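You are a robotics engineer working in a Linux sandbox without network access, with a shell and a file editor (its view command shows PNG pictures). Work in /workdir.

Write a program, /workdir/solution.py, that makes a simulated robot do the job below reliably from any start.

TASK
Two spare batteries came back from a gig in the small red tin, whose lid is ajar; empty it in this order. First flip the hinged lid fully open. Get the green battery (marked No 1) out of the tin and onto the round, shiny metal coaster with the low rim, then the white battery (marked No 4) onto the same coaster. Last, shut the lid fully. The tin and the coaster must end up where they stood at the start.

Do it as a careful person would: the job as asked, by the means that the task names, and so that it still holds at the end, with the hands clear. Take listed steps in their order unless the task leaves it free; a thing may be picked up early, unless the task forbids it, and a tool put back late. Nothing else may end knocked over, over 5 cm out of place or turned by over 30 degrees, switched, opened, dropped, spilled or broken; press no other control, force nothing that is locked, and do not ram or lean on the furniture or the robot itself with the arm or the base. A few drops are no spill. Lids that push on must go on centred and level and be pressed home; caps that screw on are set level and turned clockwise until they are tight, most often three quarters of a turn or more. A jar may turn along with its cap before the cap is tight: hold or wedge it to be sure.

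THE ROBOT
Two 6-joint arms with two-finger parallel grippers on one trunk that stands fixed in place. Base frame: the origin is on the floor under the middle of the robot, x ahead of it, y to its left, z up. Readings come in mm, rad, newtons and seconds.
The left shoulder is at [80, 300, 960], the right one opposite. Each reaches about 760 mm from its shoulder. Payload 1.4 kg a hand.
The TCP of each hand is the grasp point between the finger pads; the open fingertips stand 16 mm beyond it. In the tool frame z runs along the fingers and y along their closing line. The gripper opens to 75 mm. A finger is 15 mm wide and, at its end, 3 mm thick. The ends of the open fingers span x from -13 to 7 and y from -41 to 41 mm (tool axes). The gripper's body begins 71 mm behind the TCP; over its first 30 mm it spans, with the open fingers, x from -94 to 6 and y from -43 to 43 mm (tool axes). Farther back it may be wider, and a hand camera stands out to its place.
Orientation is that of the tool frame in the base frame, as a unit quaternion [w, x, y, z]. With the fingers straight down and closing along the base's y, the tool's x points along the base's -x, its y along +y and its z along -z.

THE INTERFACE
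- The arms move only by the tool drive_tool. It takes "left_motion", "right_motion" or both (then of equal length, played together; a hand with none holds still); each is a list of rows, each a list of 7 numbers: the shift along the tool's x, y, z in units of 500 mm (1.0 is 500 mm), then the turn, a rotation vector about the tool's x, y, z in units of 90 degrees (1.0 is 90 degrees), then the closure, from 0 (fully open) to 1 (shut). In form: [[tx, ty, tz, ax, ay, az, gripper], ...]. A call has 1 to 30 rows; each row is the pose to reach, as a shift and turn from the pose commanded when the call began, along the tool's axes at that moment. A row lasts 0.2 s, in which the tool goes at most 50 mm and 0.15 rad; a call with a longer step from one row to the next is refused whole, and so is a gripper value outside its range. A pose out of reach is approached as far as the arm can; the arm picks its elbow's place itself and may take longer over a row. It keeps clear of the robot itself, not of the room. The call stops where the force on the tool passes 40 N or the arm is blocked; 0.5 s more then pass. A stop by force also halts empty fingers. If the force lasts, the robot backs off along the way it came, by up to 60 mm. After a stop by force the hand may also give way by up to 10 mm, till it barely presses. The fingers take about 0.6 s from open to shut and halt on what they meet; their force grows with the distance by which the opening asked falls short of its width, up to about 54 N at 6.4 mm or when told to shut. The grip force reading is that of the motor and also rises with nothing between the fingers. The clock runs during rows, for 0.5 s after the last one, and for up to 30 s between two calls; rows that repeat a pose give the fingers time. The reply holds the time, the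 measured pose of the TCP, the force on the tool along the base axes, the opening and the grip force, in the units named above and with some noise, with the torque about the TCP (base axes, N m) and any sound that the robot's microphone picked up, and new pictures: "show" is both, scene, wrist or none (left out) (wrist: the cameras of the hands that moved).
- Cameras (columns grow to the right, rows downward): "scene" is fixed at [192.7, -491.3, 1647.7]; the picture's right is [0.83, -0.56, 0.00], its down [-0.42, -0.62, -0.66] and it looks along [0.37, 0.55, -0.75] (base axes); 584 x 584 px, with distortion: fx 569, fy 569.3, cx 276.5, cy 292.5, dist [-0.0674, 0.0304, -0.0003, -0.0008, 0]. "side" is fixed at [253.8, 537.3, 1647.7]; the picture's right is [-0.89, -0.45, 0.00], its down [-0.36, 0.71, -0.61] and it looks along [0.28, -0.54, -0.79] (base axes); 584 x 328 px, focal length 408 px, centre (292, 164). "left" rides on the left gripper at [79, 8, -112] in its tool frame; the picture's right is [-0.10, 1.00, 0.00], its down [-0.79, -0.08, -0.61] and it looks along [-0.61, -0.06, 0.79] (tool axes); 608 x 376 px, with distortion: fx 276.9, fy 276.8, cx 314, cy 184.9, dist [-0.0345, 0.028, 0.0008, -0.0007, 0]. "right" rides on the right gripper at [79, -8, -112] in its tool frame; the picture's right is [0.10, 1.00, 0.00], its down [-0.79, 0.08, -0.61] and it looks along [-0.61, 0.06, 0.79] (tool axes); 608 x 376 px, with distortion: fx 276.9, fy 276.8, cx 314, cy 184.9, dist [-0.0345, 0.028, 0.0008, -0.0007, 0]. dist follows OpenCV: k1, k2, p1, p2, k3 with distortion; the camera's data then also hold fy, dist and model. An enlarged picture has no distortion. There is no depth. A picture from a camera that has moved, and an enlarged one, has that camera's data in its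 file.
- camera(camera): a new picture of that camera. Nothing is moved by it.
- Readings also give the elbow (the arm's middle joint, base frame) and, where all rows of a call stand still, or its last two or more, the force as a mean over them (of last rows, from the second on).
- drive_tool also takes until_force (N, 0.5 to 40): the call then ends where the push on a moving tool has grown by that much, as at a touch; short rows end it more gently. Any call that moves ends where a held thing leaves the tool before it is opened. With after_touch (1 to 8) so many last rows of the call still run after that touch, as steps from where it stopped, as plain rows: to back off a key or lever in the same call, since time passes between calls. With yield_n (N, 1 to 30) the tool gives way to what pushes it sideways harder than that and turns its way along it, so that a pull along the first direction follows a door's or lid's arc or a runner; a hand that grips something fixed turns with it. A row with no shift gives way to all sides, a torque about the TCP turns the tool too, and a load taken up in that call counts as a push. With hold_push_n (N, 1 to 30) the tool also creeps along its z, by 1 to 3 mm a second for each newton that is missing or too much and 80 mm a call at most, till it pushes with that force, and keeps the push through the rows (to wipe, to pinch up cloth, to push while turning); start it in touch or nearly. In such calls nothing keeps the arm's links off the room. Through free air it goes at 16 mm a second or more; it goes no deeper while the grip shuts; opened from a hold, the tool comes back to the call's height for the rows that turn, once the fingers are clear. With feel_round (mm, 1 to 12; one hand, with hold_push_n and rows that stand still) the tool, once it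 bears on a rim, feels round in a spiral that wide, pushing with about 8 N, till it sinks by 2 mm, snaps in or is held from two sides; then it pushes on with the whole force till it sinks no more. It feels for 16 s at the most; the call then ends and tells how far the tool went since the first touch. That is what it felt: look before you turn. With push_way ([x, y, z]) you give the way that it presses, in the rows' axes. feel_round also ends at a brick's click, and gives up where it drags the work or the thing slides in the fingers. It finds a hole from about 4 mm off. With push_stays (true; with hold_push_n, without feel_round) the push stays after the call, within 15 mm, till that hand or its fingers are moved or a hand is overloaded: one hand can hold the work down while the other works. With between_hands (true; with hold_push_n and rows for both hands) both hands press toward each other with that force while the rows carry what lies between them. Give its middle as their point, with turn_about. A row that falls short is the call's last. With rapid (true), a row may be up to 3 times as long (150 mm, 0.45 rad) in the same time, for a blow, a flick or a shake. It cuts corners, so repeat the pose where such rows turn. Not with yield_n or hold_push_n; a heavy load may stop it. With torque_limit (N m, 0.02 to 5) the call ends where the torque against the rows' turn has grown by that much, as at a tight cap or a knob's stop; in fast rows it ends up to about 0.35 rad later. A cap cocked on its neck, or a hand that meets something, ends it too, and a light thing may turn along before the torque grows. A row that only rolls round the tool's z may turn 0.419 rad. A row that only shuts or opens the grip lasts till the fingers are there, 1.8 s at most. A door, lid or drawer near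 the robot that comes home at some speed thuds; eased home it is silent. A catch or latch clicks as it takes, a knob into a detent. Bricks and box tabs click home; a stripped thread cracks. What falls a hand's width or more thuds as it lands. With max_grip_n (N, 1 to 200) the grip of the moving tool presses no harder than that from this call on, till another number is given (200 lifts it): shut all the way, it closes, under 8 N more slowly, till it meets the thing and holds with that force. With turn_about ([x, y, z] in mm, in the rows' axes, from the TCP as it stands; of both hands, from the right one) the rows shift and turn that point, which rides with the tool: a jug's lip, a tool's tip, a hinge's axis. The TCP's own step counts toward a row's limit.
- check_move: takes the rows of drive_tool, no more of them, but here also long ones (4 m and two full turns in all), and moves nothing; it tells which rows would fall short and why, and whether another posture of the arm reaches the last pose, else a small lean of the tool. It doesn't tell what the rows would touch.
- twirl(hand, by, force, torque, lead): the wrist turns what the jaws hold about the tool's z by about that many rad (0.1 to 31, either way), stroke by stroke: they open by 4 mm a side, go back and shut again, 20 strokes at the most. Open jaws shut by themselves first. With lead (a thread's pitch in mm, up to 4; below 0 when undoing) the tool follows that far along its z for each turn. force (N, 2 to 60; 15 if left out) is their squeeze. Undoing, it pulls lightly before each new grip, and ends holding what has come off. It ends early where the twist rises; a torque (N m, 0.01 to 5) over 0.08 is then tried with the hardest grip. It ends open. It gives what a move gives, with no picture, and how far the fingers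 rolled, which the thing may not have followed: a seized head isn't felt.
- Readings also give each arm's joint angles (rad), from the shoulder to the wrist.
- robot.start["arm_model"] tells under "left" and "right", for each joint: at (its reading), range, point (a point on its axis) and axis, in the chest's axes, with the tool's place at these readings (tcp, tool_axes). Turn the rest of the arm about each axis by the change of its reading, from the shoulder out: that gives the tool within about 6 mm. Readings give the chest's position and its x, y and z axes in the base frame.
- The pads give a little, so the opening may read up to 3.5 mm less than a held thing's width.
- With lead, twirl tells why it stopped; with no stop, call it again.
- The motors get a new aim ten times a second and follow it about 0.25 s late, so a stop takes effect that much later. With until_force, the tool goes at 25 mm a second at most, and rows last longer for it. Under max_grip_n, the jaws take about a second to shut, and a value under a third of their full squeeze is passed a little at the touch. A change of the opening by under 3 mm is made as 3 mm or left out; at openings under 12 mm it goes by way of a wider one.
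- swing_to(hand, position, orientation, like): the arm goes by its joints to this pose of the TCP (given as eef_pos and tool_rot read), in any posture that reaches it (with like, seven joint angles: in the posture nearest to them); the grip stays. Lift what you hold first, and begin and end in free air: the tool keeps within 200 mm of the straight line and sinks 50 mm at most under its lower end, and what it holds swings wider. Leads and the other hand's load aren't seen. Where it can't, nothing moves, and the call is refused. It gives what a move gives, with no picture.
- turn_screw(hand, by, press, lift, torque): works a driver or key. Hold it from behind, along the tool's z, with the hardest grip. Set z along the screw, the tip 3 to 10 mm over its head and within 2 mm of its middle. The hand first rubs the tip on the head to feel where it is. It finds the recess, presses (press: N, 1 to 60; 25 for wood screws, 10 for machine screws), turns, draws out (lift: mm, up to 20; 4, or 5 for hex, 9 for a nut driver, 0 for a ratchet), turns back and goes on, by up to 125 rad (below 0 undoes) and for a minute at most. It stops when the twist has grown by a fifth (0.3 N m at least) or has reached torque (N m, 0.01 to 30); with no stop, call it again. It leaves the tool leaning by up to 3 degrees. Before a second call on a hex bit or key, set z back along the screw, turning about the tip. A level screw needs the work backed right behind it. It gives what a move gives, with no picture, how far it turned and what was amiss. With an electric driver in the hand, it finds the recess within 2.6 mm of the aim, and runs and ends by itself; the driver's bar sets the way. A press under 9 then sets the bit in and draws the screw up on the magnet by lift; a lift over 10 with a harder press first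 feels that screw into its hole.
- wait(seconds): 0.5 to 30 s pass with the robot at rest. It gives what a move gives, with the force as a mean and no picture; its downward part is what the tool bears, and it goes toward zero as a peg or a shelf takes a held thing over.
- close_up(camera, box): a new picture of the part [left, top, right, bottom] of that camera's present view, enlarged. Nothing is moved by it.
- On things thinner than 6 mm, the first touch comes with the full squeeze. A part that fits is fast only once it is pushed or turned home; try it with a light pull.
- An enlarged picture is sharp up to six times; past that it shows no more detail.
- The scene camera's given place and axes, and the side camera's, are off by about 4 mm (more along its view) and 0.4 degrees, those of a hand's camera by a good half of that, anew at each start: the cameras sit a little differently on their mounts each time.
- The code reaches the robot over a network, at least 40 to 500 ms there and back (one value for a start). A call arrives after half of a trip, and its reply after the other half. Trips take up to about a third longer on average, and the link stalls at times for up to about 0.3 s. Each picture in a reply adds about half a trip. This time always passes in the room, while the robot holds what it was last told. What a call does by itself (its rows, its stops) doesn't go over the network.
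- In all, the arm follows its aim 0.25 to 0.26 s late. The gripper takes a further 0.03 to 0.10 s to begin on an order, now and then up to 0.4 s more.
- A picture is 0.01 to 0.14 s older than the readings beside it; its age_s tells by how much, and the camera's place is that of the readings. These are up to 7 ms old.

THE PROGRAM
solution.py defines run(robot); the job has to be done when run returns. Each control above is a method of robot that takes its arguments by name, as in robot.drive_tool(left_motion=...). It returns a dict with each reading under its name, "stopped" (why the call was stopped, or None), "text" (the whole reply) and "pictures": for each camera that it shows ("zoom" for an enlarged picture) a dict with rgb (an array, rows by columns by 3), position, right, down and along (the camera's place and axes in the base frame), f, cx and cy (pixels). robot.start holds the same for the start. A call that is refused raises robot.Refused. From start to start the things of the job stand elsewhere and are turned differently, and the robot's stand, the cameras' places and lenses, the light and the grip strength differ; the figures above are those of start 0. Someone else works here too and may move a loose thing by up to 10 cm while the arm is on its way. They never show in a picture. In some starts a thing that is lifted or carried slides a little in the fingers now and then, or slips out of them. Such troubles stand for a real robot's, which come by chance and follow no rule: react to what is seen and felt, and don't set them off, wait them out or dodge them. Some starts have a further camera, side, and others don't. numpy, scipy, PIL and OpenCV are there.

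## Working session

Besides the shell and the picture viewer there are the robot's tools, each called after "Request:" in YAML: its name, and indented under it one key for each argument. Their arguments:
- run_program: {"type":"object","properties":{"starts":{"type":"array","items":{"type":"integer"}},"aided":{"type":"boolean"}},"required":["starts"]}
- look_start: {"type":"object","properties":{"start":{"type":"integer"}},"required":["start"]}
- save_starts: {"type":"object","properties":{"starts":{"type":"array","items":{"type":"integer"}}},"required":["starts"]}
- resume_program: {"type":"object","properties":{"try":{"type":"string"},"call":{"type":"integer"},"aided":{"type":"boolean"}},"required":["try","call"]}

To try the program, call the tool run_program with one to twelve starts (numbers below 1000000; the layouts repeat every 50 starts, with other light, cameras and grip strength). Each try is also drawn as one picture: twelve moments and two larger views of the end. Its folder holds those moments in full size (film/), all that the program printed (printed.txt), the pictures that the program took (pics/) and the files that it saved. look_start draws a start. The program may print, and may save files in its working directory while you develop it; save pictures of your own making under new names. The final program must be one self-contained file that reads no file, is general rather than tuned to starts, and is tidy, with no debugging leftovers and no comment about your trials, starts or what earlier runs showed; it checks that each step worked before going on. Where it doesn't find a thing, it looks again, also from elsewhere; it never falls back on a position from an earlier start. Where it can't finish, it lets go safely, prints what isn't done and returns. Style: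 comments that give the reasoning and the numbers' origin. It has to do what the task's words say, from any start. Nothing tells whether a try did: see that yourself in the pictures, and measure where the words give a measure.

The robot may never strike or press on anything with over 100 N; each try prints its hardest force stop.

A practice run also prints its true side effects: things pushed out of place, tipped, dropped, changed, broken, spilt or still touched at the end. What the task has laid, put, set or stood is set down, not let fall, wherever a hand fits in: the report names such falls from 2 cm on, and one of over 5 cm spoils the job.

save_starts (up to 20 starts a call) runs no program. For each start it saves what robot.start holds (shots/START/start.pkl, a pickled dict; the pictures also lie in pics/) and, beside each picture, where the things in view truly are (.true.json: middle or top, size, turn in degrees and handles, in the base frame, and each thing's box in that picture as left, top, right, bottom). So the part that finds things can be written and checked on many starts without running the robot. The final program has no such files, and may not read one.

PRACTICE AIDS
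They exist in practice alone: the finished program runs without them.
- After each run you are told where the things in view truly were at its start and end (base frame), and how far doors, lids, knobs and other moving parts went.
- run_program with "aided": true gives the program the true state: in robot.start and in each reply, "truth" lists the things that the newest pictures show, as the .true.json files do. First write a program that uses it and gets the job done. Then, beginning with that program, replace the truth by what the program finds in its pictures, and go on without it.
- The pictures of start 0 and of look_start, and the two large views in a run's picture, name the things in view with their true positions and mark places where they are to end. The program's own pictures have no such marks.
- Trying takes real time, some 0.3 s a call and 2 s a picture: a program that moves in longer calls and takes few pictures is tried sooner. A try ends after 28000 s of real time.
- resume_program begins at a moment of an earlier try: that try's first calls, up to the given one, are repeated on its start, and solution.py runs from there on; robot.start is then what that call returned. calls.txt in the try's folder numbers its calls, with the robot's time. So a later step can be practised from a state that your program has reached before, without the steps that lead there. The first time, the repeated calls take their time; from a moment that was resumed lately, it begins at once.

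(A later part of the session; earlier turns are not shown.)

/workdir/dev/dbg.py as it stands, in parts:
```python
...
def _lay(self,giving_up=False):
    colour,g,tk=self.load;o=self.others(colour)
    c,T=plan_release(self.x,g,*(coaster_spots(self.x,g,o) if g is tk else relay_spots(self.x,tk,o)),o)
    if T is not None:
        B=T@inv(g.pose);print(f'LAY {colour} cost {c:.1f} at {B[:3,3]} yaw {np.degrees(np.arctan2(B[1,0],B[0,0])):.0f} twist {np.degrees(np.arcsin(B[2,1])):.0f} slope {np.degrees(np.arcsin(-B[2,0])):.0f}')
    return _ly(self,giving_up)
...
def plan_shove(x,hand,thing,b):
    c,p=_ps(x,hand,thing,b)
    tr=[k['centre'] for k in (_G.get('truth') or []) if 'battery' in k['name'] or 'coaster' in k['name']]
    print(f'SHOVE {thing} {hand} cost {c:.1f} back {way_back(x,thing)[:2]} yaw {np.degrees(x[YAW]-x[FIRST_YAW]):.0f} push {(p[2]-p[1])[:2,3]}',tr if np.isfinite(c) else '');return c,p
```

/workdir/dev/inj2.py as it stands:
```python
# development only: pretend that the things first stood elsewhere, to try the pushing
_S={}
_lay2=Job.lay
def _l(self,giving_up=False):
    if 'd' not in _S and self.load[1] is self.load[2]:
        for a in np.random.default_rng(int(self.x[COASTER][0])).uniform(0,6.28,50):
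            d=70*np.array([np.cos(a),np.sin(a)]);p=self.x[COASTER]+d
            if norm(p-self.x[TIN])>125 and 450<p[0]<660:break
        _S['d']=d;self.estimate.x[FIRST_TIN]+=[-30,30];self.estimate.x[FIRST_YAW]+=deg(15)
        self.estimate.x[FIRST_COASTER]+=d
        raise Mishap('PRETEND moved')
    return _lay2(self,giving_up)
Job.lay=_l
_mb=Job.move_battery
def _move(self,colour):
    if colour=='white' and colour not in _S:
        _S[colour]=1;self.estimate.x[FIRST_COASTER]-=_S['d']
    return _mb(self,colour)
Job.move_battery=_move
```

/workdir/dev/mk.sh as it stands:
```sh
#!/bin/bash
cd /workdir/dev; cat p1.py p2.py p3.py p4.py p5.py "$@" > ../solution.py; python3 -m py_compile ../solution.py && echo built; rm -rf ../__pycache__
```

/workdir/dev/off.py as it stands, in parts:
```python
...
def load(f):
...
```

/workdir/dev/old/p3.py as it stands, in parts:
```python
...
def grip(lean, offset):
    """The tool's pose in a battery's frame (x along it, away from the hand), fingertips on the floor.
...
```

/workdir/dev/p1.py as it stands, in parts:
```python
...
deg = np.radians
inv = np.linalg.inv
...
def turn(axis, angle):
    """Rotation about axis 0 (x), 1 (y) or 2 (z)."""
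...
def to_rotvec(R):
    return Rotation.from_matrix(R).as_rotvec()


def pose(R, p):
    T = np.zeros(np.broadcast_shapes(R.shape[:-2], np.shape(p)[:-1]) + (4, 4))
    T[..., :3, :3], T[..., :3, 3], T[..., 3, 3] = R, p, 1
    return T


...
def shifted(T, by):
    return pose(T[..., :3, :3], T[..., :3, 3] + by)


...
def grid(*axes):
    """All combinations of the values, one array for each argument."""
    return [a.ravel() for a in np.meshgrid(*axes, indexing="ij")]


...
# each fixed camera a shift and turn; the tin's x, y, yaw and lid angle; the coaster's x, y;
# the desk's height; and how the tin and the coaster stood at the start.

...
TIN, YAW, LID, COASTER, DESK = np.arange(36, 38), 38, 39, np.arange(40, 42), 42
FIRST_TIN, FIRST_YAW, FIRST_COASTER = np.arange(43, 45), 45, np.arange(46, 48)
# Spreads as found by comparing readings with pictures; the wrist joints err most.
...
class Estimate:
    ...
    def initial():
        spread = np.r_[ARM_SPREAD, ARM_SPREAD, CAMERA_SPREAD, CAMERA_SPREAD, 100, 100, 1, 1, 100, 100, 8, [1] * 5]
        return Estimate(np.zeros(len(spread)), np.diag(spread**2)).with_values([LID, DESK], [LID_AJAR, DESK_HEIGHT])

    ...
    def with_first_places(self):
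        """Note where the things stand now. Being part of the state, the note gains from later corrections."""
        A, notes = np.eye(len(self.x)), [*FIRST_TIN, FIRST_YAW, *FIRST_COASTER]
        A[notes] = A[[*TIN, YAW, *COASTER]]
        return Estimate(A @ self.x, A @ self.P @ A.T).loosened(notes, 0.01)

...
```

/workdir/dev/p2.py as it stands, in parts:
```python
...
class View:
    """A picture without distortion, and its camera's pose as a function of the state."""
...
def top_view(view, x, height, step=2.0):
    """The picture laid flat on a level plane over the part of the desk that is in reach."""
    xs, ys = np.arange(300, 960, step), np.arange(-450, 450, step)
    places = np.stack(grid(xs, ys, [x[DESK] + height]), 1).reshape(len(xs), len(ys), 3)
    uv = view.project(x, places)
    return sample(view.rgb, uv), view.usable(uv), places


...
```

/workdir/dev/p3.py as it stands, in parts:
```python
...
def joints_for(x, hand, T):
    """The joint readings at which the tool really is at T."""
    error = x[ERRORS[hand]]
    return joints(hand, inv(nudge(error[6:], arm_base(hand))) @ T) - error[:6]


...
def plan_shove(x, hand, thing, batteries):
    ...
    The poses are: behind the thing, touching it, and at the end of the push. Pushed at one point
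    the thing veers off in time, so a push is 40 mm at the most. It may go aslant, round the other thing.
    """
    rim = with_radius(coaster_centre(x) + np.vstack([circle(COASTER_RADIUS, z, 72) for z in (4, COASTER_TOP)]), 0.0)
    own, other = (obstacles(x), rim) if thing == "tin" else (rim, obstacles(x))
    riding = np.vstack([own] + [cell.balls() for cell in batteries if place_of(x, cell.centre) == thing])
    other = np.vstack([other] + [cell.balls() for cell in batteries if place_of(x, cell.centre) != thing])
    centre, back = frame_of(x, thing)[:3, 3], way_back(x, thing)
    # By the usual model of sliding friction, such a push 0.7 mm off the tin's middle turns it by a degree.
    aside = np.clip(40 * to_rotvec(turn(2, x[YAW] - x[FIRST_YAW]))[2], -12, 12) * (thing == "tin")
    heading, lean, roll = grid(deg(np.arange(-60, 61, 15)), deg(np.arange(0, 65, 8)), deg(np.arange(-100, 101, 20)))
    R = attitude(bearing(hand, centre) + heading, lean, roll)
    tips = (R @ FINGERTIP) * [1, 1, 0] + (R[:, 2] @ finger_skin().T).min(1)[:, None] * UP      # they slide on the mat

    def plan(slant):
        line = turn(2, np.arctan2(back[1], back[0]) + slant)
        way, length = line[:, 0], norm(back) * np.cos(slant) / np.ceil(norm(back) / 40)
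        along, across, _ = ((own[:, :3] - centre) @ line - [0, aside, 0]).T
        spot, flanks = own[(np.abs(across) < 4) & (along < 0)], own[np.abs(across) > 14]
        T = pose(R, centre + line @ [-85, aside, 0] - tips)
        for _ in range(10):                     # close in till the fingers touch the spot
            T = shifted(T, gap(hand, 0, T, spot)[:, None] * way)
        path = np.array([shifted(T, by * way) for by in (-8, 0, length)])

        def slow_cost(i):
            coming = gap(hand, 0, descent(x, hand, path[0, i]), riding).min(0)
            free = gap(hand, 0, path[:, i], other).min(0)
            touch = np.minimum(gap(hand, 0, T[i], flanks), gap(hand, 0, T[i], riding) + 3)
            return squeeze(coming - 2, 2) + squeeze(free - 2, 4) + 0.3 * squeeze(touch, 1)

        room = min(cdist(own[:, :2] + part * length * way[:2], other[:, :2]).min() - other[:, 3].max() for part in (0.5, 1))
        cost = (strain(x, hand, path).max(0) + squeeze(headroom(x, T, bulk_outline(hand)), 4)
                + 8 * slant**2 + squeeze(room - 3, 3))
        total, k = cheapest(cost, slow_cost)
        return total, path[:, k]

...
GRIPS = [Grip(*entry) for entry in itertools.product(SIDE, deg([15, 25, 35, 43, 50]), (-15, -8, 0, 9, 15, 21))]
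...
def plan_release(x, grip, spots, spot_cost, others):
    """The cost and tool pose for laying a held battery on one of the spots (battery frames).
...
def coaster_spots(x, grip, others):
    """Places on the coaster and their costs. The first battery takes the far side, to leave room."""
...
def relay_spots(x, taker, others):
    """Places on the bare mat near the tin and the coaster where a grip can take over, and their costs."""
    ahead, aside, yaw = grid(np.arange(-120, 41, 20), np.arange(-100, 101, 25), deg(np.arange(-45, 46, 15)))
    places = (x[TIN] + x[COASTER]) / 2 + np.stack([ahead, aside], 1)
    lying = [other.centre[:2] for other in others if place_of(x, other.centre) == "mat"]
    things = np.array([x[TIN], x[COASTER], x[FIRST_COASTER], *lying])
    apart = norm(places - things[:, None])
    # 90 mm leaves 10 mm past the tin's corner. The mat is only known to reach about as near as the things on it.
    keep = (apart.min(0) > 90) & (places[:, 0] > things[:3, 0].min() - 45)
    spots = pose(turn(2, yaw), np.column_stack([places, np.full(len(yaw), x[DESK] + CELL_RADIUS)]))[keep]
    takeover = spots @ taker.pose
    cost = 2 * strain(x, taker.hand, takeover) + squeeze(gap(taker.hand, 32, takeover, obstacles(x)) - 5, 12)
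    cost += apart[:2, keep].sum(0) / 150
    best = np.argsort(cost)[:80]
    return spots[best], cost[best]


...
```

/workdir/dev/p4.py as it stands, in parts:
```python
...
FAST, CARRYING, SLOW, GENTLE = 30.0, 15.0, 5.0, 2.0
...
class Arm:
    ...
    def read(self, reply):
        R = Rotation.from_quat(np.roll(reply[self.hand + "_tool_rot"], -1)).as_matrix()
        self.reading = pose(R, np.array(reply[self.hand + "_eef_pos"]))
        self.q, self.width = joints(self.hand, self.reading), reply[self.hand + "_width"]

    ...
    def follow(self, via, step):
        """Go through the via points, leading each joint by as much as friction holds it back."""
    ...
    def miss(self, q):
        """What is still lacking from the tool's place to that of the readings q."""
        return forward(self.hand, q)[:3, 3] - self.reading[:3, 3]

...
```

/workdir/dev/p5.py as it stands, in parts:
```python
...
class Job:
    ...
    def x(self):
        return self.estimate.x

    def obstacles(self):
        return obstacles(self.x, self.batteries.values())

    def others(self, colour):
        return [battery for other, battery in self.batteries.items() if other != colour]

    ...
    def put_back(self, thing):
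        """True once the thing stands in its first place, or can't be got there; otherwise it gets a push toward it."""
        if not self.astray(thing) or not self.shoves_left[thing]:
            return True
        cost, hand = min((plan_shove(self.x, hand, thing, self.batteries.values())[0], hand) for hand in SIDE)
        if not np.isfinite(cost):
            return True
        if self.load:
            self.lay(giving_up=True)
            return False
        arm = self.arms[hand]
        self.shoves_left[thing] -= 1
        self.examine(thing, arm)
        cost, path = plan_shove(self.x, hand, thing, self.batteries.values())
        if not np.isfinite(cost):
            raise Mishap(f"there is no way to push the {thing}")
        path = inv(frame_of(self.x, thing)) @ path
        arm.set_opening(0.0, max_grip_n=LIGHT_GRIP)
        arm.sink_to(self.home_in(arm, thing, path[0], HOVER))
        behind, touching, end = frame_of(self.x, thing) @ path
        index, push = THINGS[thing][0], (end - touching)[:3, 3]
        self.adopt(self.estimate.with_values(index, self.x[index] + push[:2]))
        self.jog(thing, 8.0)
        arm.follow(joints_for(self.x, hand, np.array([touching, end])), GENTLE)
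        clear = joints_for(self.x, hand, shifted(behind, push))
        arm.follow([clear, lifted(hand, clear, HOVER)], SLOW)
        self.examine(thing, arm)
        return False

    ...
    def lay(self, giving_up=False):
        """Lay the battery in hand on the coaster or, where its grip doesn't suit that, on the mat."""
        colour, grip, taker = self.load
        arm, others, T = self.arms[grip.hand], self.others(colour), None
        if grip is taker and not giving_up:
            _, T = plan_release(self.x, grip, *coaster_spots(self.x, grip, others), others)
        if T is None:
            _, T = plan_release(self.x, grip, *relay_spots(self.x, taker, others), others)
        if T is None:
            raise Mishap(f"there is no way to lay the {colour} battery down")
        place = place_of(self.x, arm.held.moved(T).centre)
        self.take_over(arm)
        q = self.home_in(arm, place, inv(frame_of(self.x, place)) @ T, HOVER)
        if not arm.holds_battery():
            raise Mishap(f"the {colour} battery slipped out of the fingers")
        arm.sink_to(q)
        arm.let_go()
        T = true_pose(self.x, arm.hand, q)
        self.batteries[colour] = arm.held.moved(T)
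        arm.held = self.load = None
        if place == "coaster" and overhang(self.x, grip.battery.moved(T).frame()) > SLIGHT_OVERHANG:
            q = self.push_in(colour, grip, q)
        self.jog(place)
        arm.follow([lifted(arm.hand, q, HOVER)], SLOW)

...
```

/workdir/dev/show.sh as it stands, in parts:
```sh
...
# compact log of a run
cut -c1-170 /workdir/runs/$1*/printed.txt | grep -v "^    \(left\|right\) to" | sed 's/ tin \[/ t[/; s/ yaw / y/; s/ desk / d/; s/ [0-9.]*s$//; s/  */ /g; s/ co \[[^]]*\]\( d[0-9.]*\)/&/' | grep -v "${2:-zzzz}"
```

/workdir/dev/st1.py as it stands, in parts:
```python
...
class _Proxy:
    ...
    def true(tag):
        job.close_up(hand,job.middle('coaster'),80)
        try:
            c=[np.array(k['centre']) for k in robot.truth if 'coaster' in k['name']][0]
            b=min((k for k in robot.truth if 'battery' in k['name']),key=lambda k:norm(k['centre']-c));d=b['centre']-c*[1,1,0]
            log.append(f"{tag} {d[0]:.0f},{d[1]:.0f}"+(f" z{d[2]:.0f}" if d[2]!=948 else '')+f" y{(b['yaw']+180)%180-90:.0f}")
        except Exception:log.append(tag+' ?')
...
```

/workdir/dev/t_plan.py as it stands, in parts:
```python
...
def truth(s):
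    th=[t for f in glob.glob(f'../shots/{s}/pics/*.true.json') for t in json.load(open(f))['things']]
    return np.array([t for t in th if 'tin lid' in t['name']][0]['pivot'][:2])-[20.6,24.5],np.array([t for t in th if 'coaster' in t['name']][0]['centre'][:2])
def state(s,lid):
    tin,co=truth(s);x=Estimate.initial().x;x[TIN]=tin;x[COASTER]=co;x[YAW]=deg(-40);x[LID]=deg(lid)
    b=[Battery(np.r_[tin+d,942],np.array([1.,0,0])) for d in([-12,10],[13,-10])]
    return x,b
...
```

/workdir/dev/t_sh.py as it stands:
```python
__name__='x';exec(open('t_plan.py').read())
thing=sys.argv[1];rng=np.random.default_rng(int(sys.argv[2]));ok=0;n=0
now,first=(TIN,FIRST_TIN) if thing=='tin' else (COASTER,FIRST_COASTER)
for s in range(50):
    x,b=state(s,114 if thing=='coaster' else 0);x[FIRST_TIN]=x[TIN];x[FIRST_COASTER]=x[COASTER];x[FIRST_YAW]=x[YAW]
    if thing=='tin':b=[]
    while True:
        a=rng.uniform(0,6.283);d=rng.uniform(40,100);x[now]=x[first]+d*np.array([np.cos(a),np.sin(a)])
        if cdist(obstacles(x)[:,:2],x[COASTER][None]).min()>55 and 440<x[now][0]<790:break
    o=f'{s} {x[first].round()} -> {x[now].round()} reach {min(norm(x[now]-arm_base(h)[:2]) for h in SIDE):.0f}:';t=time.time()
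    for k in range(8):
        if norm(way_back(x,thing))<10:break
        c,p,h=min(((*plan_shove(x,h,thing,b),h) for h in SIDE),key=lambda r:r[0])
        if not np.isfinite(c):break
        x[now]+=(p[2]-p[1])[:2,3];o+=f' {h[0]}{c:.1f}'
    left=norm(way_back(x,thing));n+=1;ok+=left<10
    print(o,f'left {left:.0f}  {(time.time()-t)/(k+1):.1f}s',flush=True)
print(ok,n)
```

```bash
cd /workdir/dev; python3 - <<'E'
import json,glob,numpy as np
exec(open('t_plan.py').read().split("if __name__")[0])
for s in (0,19,20,33):
    seen={}
    for f in glob.glob(f'../shots/{s}/pics/*.true.json'):
        for t in json.load(open(f))['things']:seen[t['name']]=t
    print(s)
    for n,t in seen.items():print('  ',n,{k:v for k,v in t.items() if k in('centre','top','size','turn','middle')})
E
```

```text
0
   pick tin lid {'centre': [621.0, 101.0, 971.0]}
   rechargeable battery {'centre': [633.0, 90.0, 942.0], 'size': [14.0, 50.0, 14.0]}
   metal coaster {'centre': [734.0, -16.0, 937.0], 'size': [86.0, 86.0, 8.0]}
   clear key {'centre': [620.0, 369.0, 946.0]}
   keypad full stop key {'centre': [620.0, 388.0, 946.0]}
   keypad zero key {'centre': [620.0, 416.0, 946.0]}
   keypad enter key {'centre': [640.0, 369.0, 947.0]}
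   keypad three key {'centre': [640.0, 388.0, 947.0]}
   keypad two key {'centre': [640.0, 406.0, 947.0]}
   right arrow key {'centre': [620.0, 449.0, 946.0]}
   keypad one key {'centre': [640.0, 425.0, 947.0]}
   keypad equals key {'centre': [661.0, 369.0, 948.0]}
   down arrow key {'centre': [620.0, 468.0, 946.0]}
   keypad six key {'centre': [661.0, 388.0, 948.0]}
   keypad five key {'centre': [661.0, 406.0, 948.0]}
19
   pick tin lid {'centre': [571.0, 101.0, 971.0]}
   rechargeable battery {'centre': [583.0, 90.0, 942.0], 'size': [14.0, 50.0, 14.0]}
   metal coaster {'centre': [546.0, -39.0, 937.0], 'size': [86.0, 86.0, 8.0]}
   clear key {'centre': [570.0, 369.0, 946.0]}
   keypad full stop key {'centre': [570.0, 388.0, 946.0]}
   keypad zero key {'centre': [570.0, 416.0, 946.0]}
   keypad enter key {'centre': [590.0, 369.0, 947.0]}
   keypad three key {'centre': [590.0, 388.0, 947.0]}
   right arrow key {'centre': [570.0, 449.0, 946.0]}
   keypad two key {'centre': [590.0, 406.0, 947.0]}
   keypad one key {'centre': [590.0, 425.0, 947.0]}
   keypad equals key {'centre': [611.0, 369.0, 948.0]}
   keypad six key {'centre': [611.0, 388.0, 948.0]}
   keypad five key {'centre': [611.0, 406.0, 948.0]}
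   mouse pad {'centre': [635.0, -301.0, 934.0], 'size': [375.0, 380.0, 2.0]}
20
   pick tin lid {'centre': [571.0, 51.0, 971.0]}
   rechargeable battery {'centre': [583.0, 40.0, 942.0], 'size': [14.0, 50.0, 14.0]}
   metal coaster {'centre': [637.0, -72.0, 937.0], 'size': [86.0, 86.0, 8.0]}
   clear key {'centre': [570.0, 319.0, 946.0]}
   keypad full stop key {'centre': [570.0, 338.0, 946.0]}
   keypad zero key {'centre': [570.0, 366.0, 946.0]}
   right arrow key {'centre': [570.0, 399.0, 946.0]}
   keypad enter key {'centre': [590.0, 319.0, 947.0]}
   keypad three key {'centre': [590.0, 338.0, 947.0]}
   down arrow key {'centre': [570.0, 418.0, 946.0]}
   keypad two key {'centre': [590.0, 356.0, 947.0]}
   keypad one key {'centre': [590.0, 375.0, 947.0]}
   left arrow key {'centre': [570.0, 436.0, 946.0]}
   keypad equals key {'centre': [611.0, 319.0, 948.0]}
   up arrow key {'centre': [590.0, 418.0, 947.0]}
33
   pick tin lid {'centre': [521.0, 101.0, 971.0]}
   rechargeable battery {'centre': [533.0, 89.0, 942.0], 'size': [14.0, 50.0, 14.0]}
   metal coaster {'centre': [430.0, -64.0, 937.0], 'size': [86.0, 86.0, 8.0]}
   desk up key {'centre': [382.0, -546.0, 887.0]}
   clear key {'centre': [520.0, 369.0, 946.0]}
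   keypad full stop key {'centre': [520.0, 388.0, 946.0]}
   keypad zero key {'centre': [520.0, 416.0, 946.0]}
   right arrow key {'centre': [520.0, 449.0, 946.0]}
   down arrow key {'centre': [520.0, 468.0, 946.0]}
   keypad enter key {'centre': [540.0, 369.0, 947.0]}
   keypad three key {'centre': [540.0, 388.0, 947.0]}
   keypad two key {'centre': [540.0, 406.0, 947.0]}
   keypad one key {'centre': [540.0, 425.0, 947.0]}
   left arrow key {'centre': [520.0, 486.0, 946.0]}
   up arrow key {'centre': [540.0, 468.0, 947.0]}
```

View /workdir/start0/pics/000_scene.png

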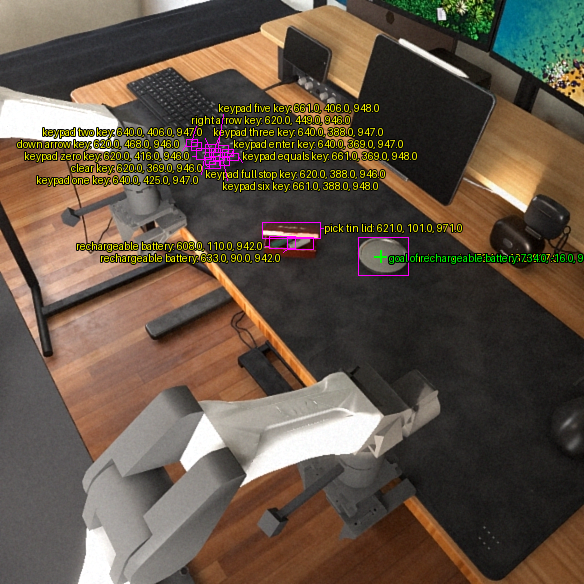

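```bash
cd /workdir; cut -c1-110 runs/039_start70/printed.txt | grep "^SHOVE tin\|Done\|Not done" | sed 's/  */ /g'; cut -c1-150 runs/039_start70/printed.txt | sed 's/  */ /g' | tail -32
```

```text
Done: find the tin and the coaster
Done: open the lid
Done: lay the green battery on the coaster
Done: lay the white battery on the coaster
SHOVE tin left cost 3.8 back [-28.6 31.7] yaw -13 push [-14.3 15.8] [[643.0, -95.0, 948.0], [638.0, -78.0, 9
SHOVE tin right cost 1.5 back [-28.6 31.7] yaw -13 push [-14.3 15.8] [[643.0, -95.0, 948.0], [638.0, -78.0, 
SHOVE tin right cost 1.4 back [-28.9 32.6] yaw -13 push [-14.5 16.3] [[643.0, -95.0, 948.0], [638.0, -78.0, 
SHOVE tin left cost 3.4 back [-19.7 23.2] yaw -13 push [-19.7 23.2] [[643.0, -95.0, 948.0], [638.0, -78.0, 9
SHOVE tin right cost 1.3 back [-19.7 23.2] yaw -13 push [-19.7 23.2] [[643.0, -95.0, 948.0], [638.0, -78.0, 
SHOVE tin right cost 1.3 back [-19.9 23.3] yaw -13 push [-19.9 23.3] [[643.0, -95.0, 948.0], [638.0, -78.0, 
Done: shut the lid
Done: see that both batteries still lie on the coaster
Not done: putting the tin back; it stands 12 mm from its place
 right to [596.6 12.9 990.7] miss [ 0.2 -1.5 2. ] w 0.0 t 528.2 F [2.3, 1.5, -1.4]
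 right to [ 512.5 60.1 1022.6] miss [ 0.7 -1.3 1.2] w 75.1 t 532.1 F [-3.9, -4.0, -2.3]
 [74] fit tin right q 0.92 s 1.1 tin [555.4 56.7] yaw -38.3 lid -0.0 co [634.6 -80. ] desk 934.9 0.1s
 right to [ 517.8 53.6 1022.3] miss [ 1.4 -2.9 -0.1] w 75.1 t 534.8 F [-4.8, -3.7, -2.7]
 [75] fit tin right q 0.94 s 1.8 tin [555.6 56.5] yaw -38.2 lid 0.1 co [634.7 -80. ] desk 934.9 0.1s
SHOVE tin left cost 3.4 back [-19.7 23.2] yaw -13 push [-19.7 23.2] [[643.0, -95.0, 948.0], [638.0, -78.0, 937.0], [634.0, -64.0, 948.0]]
SHOVE tin right cost 1.3 back [-19.7 23.2] yaw -13 push [-19.7 23.2] [[643.0, -95.0, 948.0], [638.0, -78.0, 937.0], [634.0, -64.0, 948.0]]
 right to [ 519.6 51.2 1022.4] miss [ 0.4 -1.1 -0.7] w 75.1 t 538.3 F [-4.1, -3.2, -2.7]
 [76] fit tin right q 0.94 s 0.4 tin [555.8 56.5] yaw -38.2 lid 0.1 co [634.7 -80. ] desk 934.9 0.1s
SHOVE tin right cost 1.3 back [-19.9 23.3] yaw -13 push [-19.9 23.3] [[643.0, -95.0, 948.0], [638.0, -78.0, 937.0], [634.0, -64.0, 948.0]]
 open 0.0 -> 0.0 t 545.1
 right to [602.3 4.2 990.3] miss [1.2 0.1 1.8] w 0.0 t 549.2 F [-6.3, -2.9, -1.4]
 [77] fit tin right q 0.67 s 0.5 tin [555.7 56.4] yaw -38.2 lid 0.1 co [634.7 -80. ] desk 934.9 0.1s
 right to [602.5 5.2 956.5] miss [-0.8 -0.8 -3.2] w 0.0 t 552.6 F [-2.1, 0.1, 1.2]
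 right to [577.2 35.1 960.8] miss [-4.3 4.1 -1.9] w 0.0 t 559.7 F [6.6, 2.3, 1.3]
 right to [581.8 28.5 990.6] miss [ 0.8 -0.7 1.8] w 0.0 t 563.6 F [1.8, 0.3, -1.7]
 right to [ 499.4 73.8 1022.7] miss [ 1.2 -1. -1.1] w 75.1 t 567.6 F [-0.6, -1.4, -2.0]
 [78] fit tin right q 0.92 s 1.2 tin [539.3 71.8] yaw -37.6 lid 0.1 co [634.7 -80. ] desk 934.9 0.1s
 right to [ 503.2 65.9 1023.1] miss [1.8 0. 2.9] w 75.1 t 570.3 F [5.1, 4.9, 2.8]
 [79] fit tin right q 0.94 s 1.8 tin [539.5 71.5] yaw -37.6 lid 0.2 co [634.7 -80. ] desk 934.9 0.1s
Done: shut the lid
 right to [ 589.7 -96.9 1039.8] miss [-1.7 -0.3 -4.7] w 75.1 t 574.2 F [4.2, 3.3, 1.7]
 [80] fit coaster right q 1.00 s 1.3 tin [541.2 69. ] yaw -37.9 lid 0.2 co [634.3 -79.7] desk 934.9 0.1s
 [81] green 0.93 coaster [638.8 -97.2 949.9] yaw 16 true [643. -95. 948.] 0.3s
 [82] white 1.03 coaster [629.8 -65.7 949.9] yaw 16 true [634. -64. 948.] 0.6s
 right to [ 588. -93. 1039.4] miss [-0.1 -1.3 -3.7] w 75.1 t 577.7 F [2.0, 0.7, 0.6]
 [83] fit coaster right q 1.00 s 1.3 tin [541.2 68.9] yaw -37.9 lid 0.2 co [634.3 -79.7] desk 934.9 0.1s
 [84] green 0.94 coaster [638.7 -97.3 949.9] yaw 16 true [643. -95. 948.] 0.3s
 [85] white 1.02 coaster [629.7 -65.9 949.9] yaw 15 true [634. -64. 948.] 0.6s
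Done: see that both batteries still lie on the coaster
Not done: putting the tin back; it stands 12 mm from its place
 right to [ 337.1 -300.3 1060. ] miss [ 1.4 -2.3 -0.9] w 75.1 t 585.0 F [2.4, 1.3, 1.2]
```

```bash
cd /workdir/dev; mkdir -p old/v5; cp p?.py dbg.py inj2.py old/v5/
sed -i 's/x\[COASTER\]=co;x\[YAW\]=deg(-40)/x[COASTER]=x[FIRST_COASTER]=co;x[FIRST_TIN]=tin;x[YAW]=deg(-40)/' t_plan.py
(time python3 t_carry.py > /tmp/carry_before.txt) 2>&1 | grep real
python3 - <<'E'
import re
def sub(f,a,b):
    s=open(f).read();assert s.count(a)==1,(f,a,s.count(a));open(f,'w').write(s.replace(a,b))
sub('p1.py','FIRST_TIN, FIRST_YAW, FIRST_COASTER = np.arange(43, 45), 45, np.arange(46, 48)','FIRST_TIN, FIRST_COASTER = np.arange(43, 45), np.arange(45, 47)')
sub('p1.py',"the desk's height; and how the tin and the coaster stood at the start.","the desk's height; and the x, y at which the tin and the coaster stood at the start.")
sub('p1.py','8, [1] * 5]','8, [1] * 4]')
sub('p1.py','''[*FIRST_TIN, FIRST_YAW, *FIRST_COASTER]
        A[notes] = A[[*TIN, YAW, *COASTER]]''','''[*FIRST_TIN, *FIRST_COASTER]
        A[notes] = A[[*TIN, *COASTER]]''')
sub('p3.py','''    # By the usual model of sliding friction, such a push 0.7 mm off the tin's middle turns it by a degree.
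    aside = np.clip(40 * to_rotvec(turn(2, x[YAW] - x[FIRST_YAW]))[2], -12, 12) * (thing == "tin")
''','')
sub('p3.py','((own[:, :3] - centre) @ line - [0, aside, 0]).T','((own[:, :3] - centre) @ line).T')
sub('p3.py','centre + line @ [-85, aside, 0] - tips','centre - 85 * way - tips')
sub('p3.py','''grid(np.arange(-120, 41, 20), np.arange(-100, 101, 25), deg(np.arange(-45, 46, 15)))''','''grid(np.arange(-120, 41, 20), np.arange(-225, 226, 25), deg(np.arange(-45, 46, 15)))''')
sub('p3.py','''    # 90 mm leaves 10 mm past the tin's corner. The mat is only known to reach about as near as the things on it.
    keep = (apart.min(0) > 90) & (places[:, 0] > things[:3, 0].min() - 45)
''','''    # 90 mm leaves 10 mm past the tin's corner. The mat is only known to be there, and free, close to the things on it.
    keep = (apart.min(0) > 90) & (apart[:3].min(0) < 140) & (places[:, 0] > things[:3, 0].min() - 45)
''')
sub('p5.py','''        arm.follow(joints_for(self.x, hand, np.array([touching, end])), GENTLE)
''','''        via = joints_for(self.x, hand, np.array([touching, end]))
        arm.follow(via, GENTLE)
        # Dragging on the mat, the soft arm stays some 8 mm behind; it is sent on by as much.
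        arm.follow([joints_for(self.x, hand, shifted(end, arm.miss(via[1]) * [1, 1, 0]))], GENTLE)
''')
sub('p5.py','''        arm, others, T = self.arms[grip.hand], self.others(colour), None
        if grip is taker and not giving_up:
            _, T = plan_release(self.x, grip, *coaster_spots(self.x, grip, others), others)
        if T is None:
            _, T = plan_release(self.x, grip, *relay_spots(self.x, taker, others), others)
        if T is None:
            raise''','''        arm, others = self.arms[grip.hand], self.others(colour)
        choices = [coaster_spots(self.x, grip, others), relay_spots(self.x, taker, others)]
        for spots in choices if grip is taker and not aside else choices[::-1]:
            _, T = plan_release(self.x, grip, *spots, others)
            if T is not None:
                break
        else:
            raise''')
s=open('p5.py').read().replace('giving_up','aside');open('p5.py','w').write(s)
sub('p5.py','''where its grip doesn't suit that, on the mat."""''','''if told to or its grip doesn't suit that, on the mat."""''')
s=open('dbg.py').read().replace('giving_up','aside').replace(" yaw {np.degrees(x[YAW]-x[FIRST_YAW]):.0f}"," yaw {np.degrees(x[YAW]):.0f}").replace("if g is tk else relay_spots(self.x,tk,o)),o)","if g is tk and not aside else relay_spots(self.x,tk,o)),o)");open('dbg.py','w').write(s)
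s=open('inj2.py').read().replace('giving_up','aside').replace(";self.estimate.x[FIRST_YAW]+=deg(15)","");open('inj2.py','w').write(s)
s=open('t_sh.py').read().replace(";x[FIRST_YAW]=x[YAW]","");open('t_sh.py','w').write(s)
E
(time python3 t_carry.py > /tmp/carry_after.txt) 2>&1 | grep real
diff <(sed 's/ [0-9.]*s//g' /tmp/carry_before.txt) <(sed 's/ [0-9.]*s//g' /tmp/carry_after.txt)
```

```text
real	6m1.210s
Still running in the background as job /tmp/bash_jobs.1000/a34994d8b5f1 (pid 7805).
```

```bash
cat /tmp/bash_jobs.1000/a34994d8b5f1/std*; wc -l /tmp/carry_*.txt; grep -c "→" /tmp/carry_after.txt
```

```text
real	6m1.210s
real	5m27.359s
2c2
< 1 [777 -55] | l43/0 p8 →r50/21 p5 r11.6 tw -45l 0 fall 0.0 R 33>21 || l43/0 p3 →r43/21 p3 r12.1 tw -45l -3 fall 0.4 R 32>23
---
> 1 [777 -55] | l43/-8 p8 →r50/21 p5 r11.6 tw -45l 0 fall 0.0 R 33>21 || l43/0 p3 →r50/21 p5 r10.3 tw -40l -0 fall 0.0 R 32>23
   50 /tmp/carry_after.txt
   50 /tmp/carry_before.txt
  100 total
21
```

```bash
cd /workdir/dev; cat > t_relay.py <<'E'
__name__='x';exec(open('t_plan.py').read())
import re
rng=np.random.default_rng(0);bad=0;n=0
for line in open('/tmp/carry_after.txt'):
    s=int(line.split()[0]);gs=re.findall(r'([lr])(\d+)/(-?\d+) p',line.split('||')[0])
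    G=[GRIPS[30*(h=='r')+6*(15,25,35,43,50).index(int(l))+(-15,-8,0,9,15,21).index(int(o))] for h,l,o in gs]
    o=f'{s}'
    for k in range(4):
        x,(g,w)=state(s,114)
        while True:
            a=rng.uniform(0,6.283);d=rng.uniform(40,100);x[COASTER]=x[FIRST_COASTER]+d*np.array([np.cos(a),np.sin(a)])
            if cdist(obstacles(x)[:,:2],x[COASTER][None]).min()>55 and 430<x[COASTER][0]<800:break
        c,T=plan_release(x,G[0],*relay_spots(x,G[-1],[w]),[w]);n+=1;bad+=T is None
        o+=f' {c:.1f}'+(str((T@inv(G[0].pose))[:2,3].round()-x[TIN].round()) if T is not None else '')
    print(o,flush=True)
print(bad,n)
E
time python3 t_relay.py | awk 'NR%3==0 || /inf/ || NR>50'
```

```text
2 3.4[-29. -86.] 3.2[-33. -97.] 3.7[-25. -88.] 2.4[-42. -81.]
5 2.2[ -34. -211.] 2.0[ -41. -105.] 1.9[ -37. -104.] 2.2[ -28. -208.]
8 2.4[-33. -96.] 2.4[-32. -96.] 2.7[ -29. -206.] 2.7[-28. -85.]
11 1.8[-43. -95.] 2.8[ -28. -106.] 2.4[-26. -96.] 2.4[ -44. -115.]
14 4.3[-48. 113.] 4.1[-60. 103.] 3.8[-56. 120.] 4.3[-48. 118.]
17 3.3[-41. 121.] 3.2[-41. 119.] 3.2[-44. 116.] 1.7[-116.   19.]
20 3.4[   0. -254.] 3.0[ -25. -141.] 3.1[  11. -211.] 3.0[ -32. -107.]
23 2.6[ -13. -108.] 2.9[  48. -153.] 3.1[  49. -139.] 3.1[  47. -136.]
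26 2.9[-12. -98.] 2.7[  20. -125.] 2.7[  23. -126.] 2.6[ -12. -110.]
29 3.1[-87.  67.] 1.9[-115.  -72.] 1.8[-124.    3.] 2.2[-80. -53.]
32 2.9[   6. -147.] 2.7[ -19. -128.] 3.1[  13. -160.] 2.6[ -31. -122.]
35 2.4[ -34. -107.] 3.5[ -25. -122.] 2.9[ -37. -101.] 3.5[ -28. -101.]
38 2.1[-110.  -42.] 2.1[-118.  -53.] 2.0[-123.  -42.] 2.9[-95.  50.]
41 2.1[ -32. -101.] 2.2[ -36. -125.] 2.0[ -36. -116.] 2.7[-29. 111.]
44 2.3[-42. -96.] 2.0[-43. -96.] 1.9[ -39. -106.] 4.9[ -12. -136.]
47 2.1[-106.  -28.] 2.1[-115.  -44.] 2.2[-105.  -43.] 2.2[-103.   52.]
49 inf 5.5[-39. -89.] 8.5[-25. -88.] 6.0[ -40. -100.]
1 200
real	0m11.574s
user	0m11.158s
sys	0m0.600s
```

```bash
cd /workdir/dev; cat > t_edge.py <<'E'
__name__='x';exec(open('t_plan.py').read())
ims=[]
for s in (33,38,0):
    st=pickle.load(open(f'../shots/{s}/start.pkl','rb'));x,_=state(s,30)
    p=st['pictures']['scene'];given=pose(np.stack([p[a] for a in('right','down','along')],1),p['position'])
    v=View('scene',p,lambda x:given)
    rgb,seen,pl=top_view(v,x,0.0)
    im=np.clip(rgb*1.5,0,255).astype(np.uint8)[...,::-1].copy()
    for d,c in((0,(0,255,0)),(-100,(255,255,0)),(-150,(0,0,255))):
        r=int((x[TIN][0]+d-300)/2);im[r,::4]=c
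    ims.append(im[:260]);print(s,x[TIN],x[COASTER])
cv2.imwrite('../m.png',cv2.resize(np.vstack(ims),None,fx=1.4,fy=1.4))
print(sorted((round(truth(s)[1][0]-truth(s)[0][0]),s) for s in range(50))[:10])
E
python3 t_edge.py
```

```text
33 [520.4 100.5] [430. -64.]
38 [520.4  99.5] [451. -35.]
0 [620.4 100.5] [734. -16.]
[(-90, 33), (-82, 4), (-77, 47), (-69, 38), (-55, 22), (-50, 29), (-42, 24), (-24, 19), (-22, 14), (-20, 16)]
```

View /workdir/m.png

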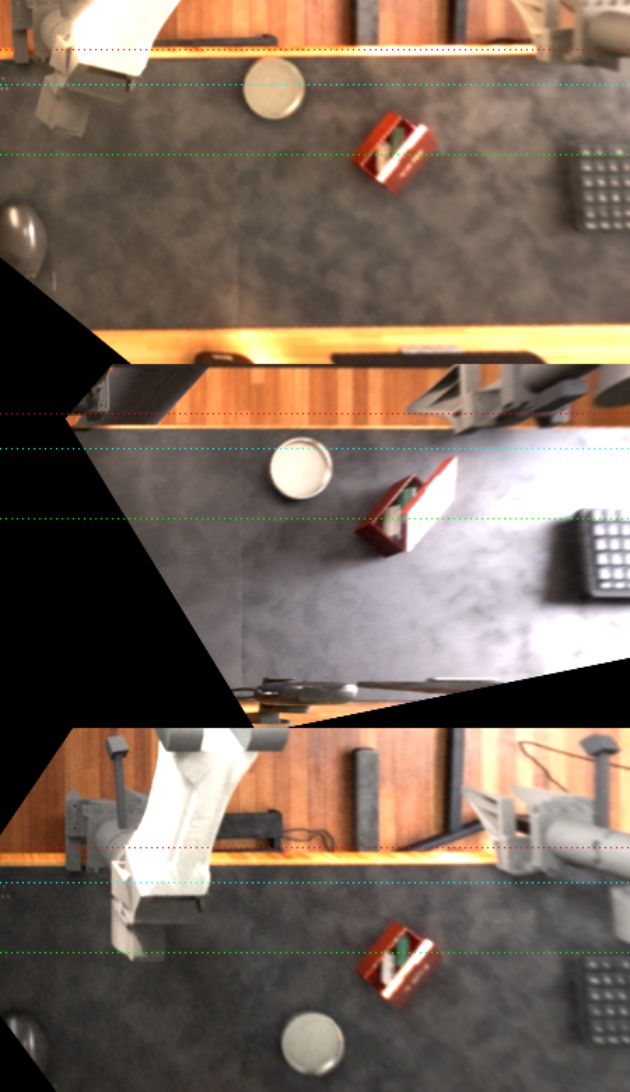

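```bash
cd /workdir/dev; python3 - <<'E'
def sub(f,a,b):
    s=open(f).read();assert s.count(a)==1,(f,a,s.count(a));open(f,'w').write(s.replace(a,b))
sub('p3.py','''    # 90 mm leaves 10 mm past the tin's corner. The mat is only known to be there, and free, close to the things on it.
    keep = (apart.min(0) > 90) & (apart[:3].min(0) < 140) & (places[:, 0] > things[:3, 0].min() - 45)
''','''    # 90 mm leaves 10 mm past the tin's corner. The mat is only known to be there, and free, close to the
    # things on it: the desk may end right in front of them.
    keep = (apart.min(0) > 90) & (apart[:3].min(0) < 140) & (places[:, 0] > (things[:3, 0] - [45, 15, 15]).min())
''')
E
python3 t_relay.py | awk '/inf/ || NR>50 || /^(33|4|47|38|22|29|19) /'; ./mk.sh dbg.py inj2.py
```

```text
4 2.8[-95.  59.] 2.7[-85.  95.] 1.8[-113.    6.] 2.3[-78.  82.]
19 3.3[-29. 132.] 3.3[-34. 126.] 2.7[-43. 129.] 3.3[-44. 133.]
22 4.3[-56. 121.] 4.5[-53. 119.] 3.4[-66. 122.] 3.9[-64. 102.]
29 4.4[-47. 117.] 3.8[-75. 103.] 2.7[-84.  78.] 3.8[-60. 122.]
33 2.1[-86. -48.] 1.8[-102.  -60.] 2.2[-100.   35.] 1.6[-98. -67.]
38 3.8[-70. 108.] 3.6[-78.  72.] 2.8[-83. -42.] 3.5[-75.  75.]
47 2.7[-86.  72.] 3.4[-75. 106.] 2.6[-85. -43.] 2.8[-83.  77.]
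49 inf 5.5[-39. -89.] 8.5[-25. -88.] 6.0[ -40. -100.]
1 200
built
```

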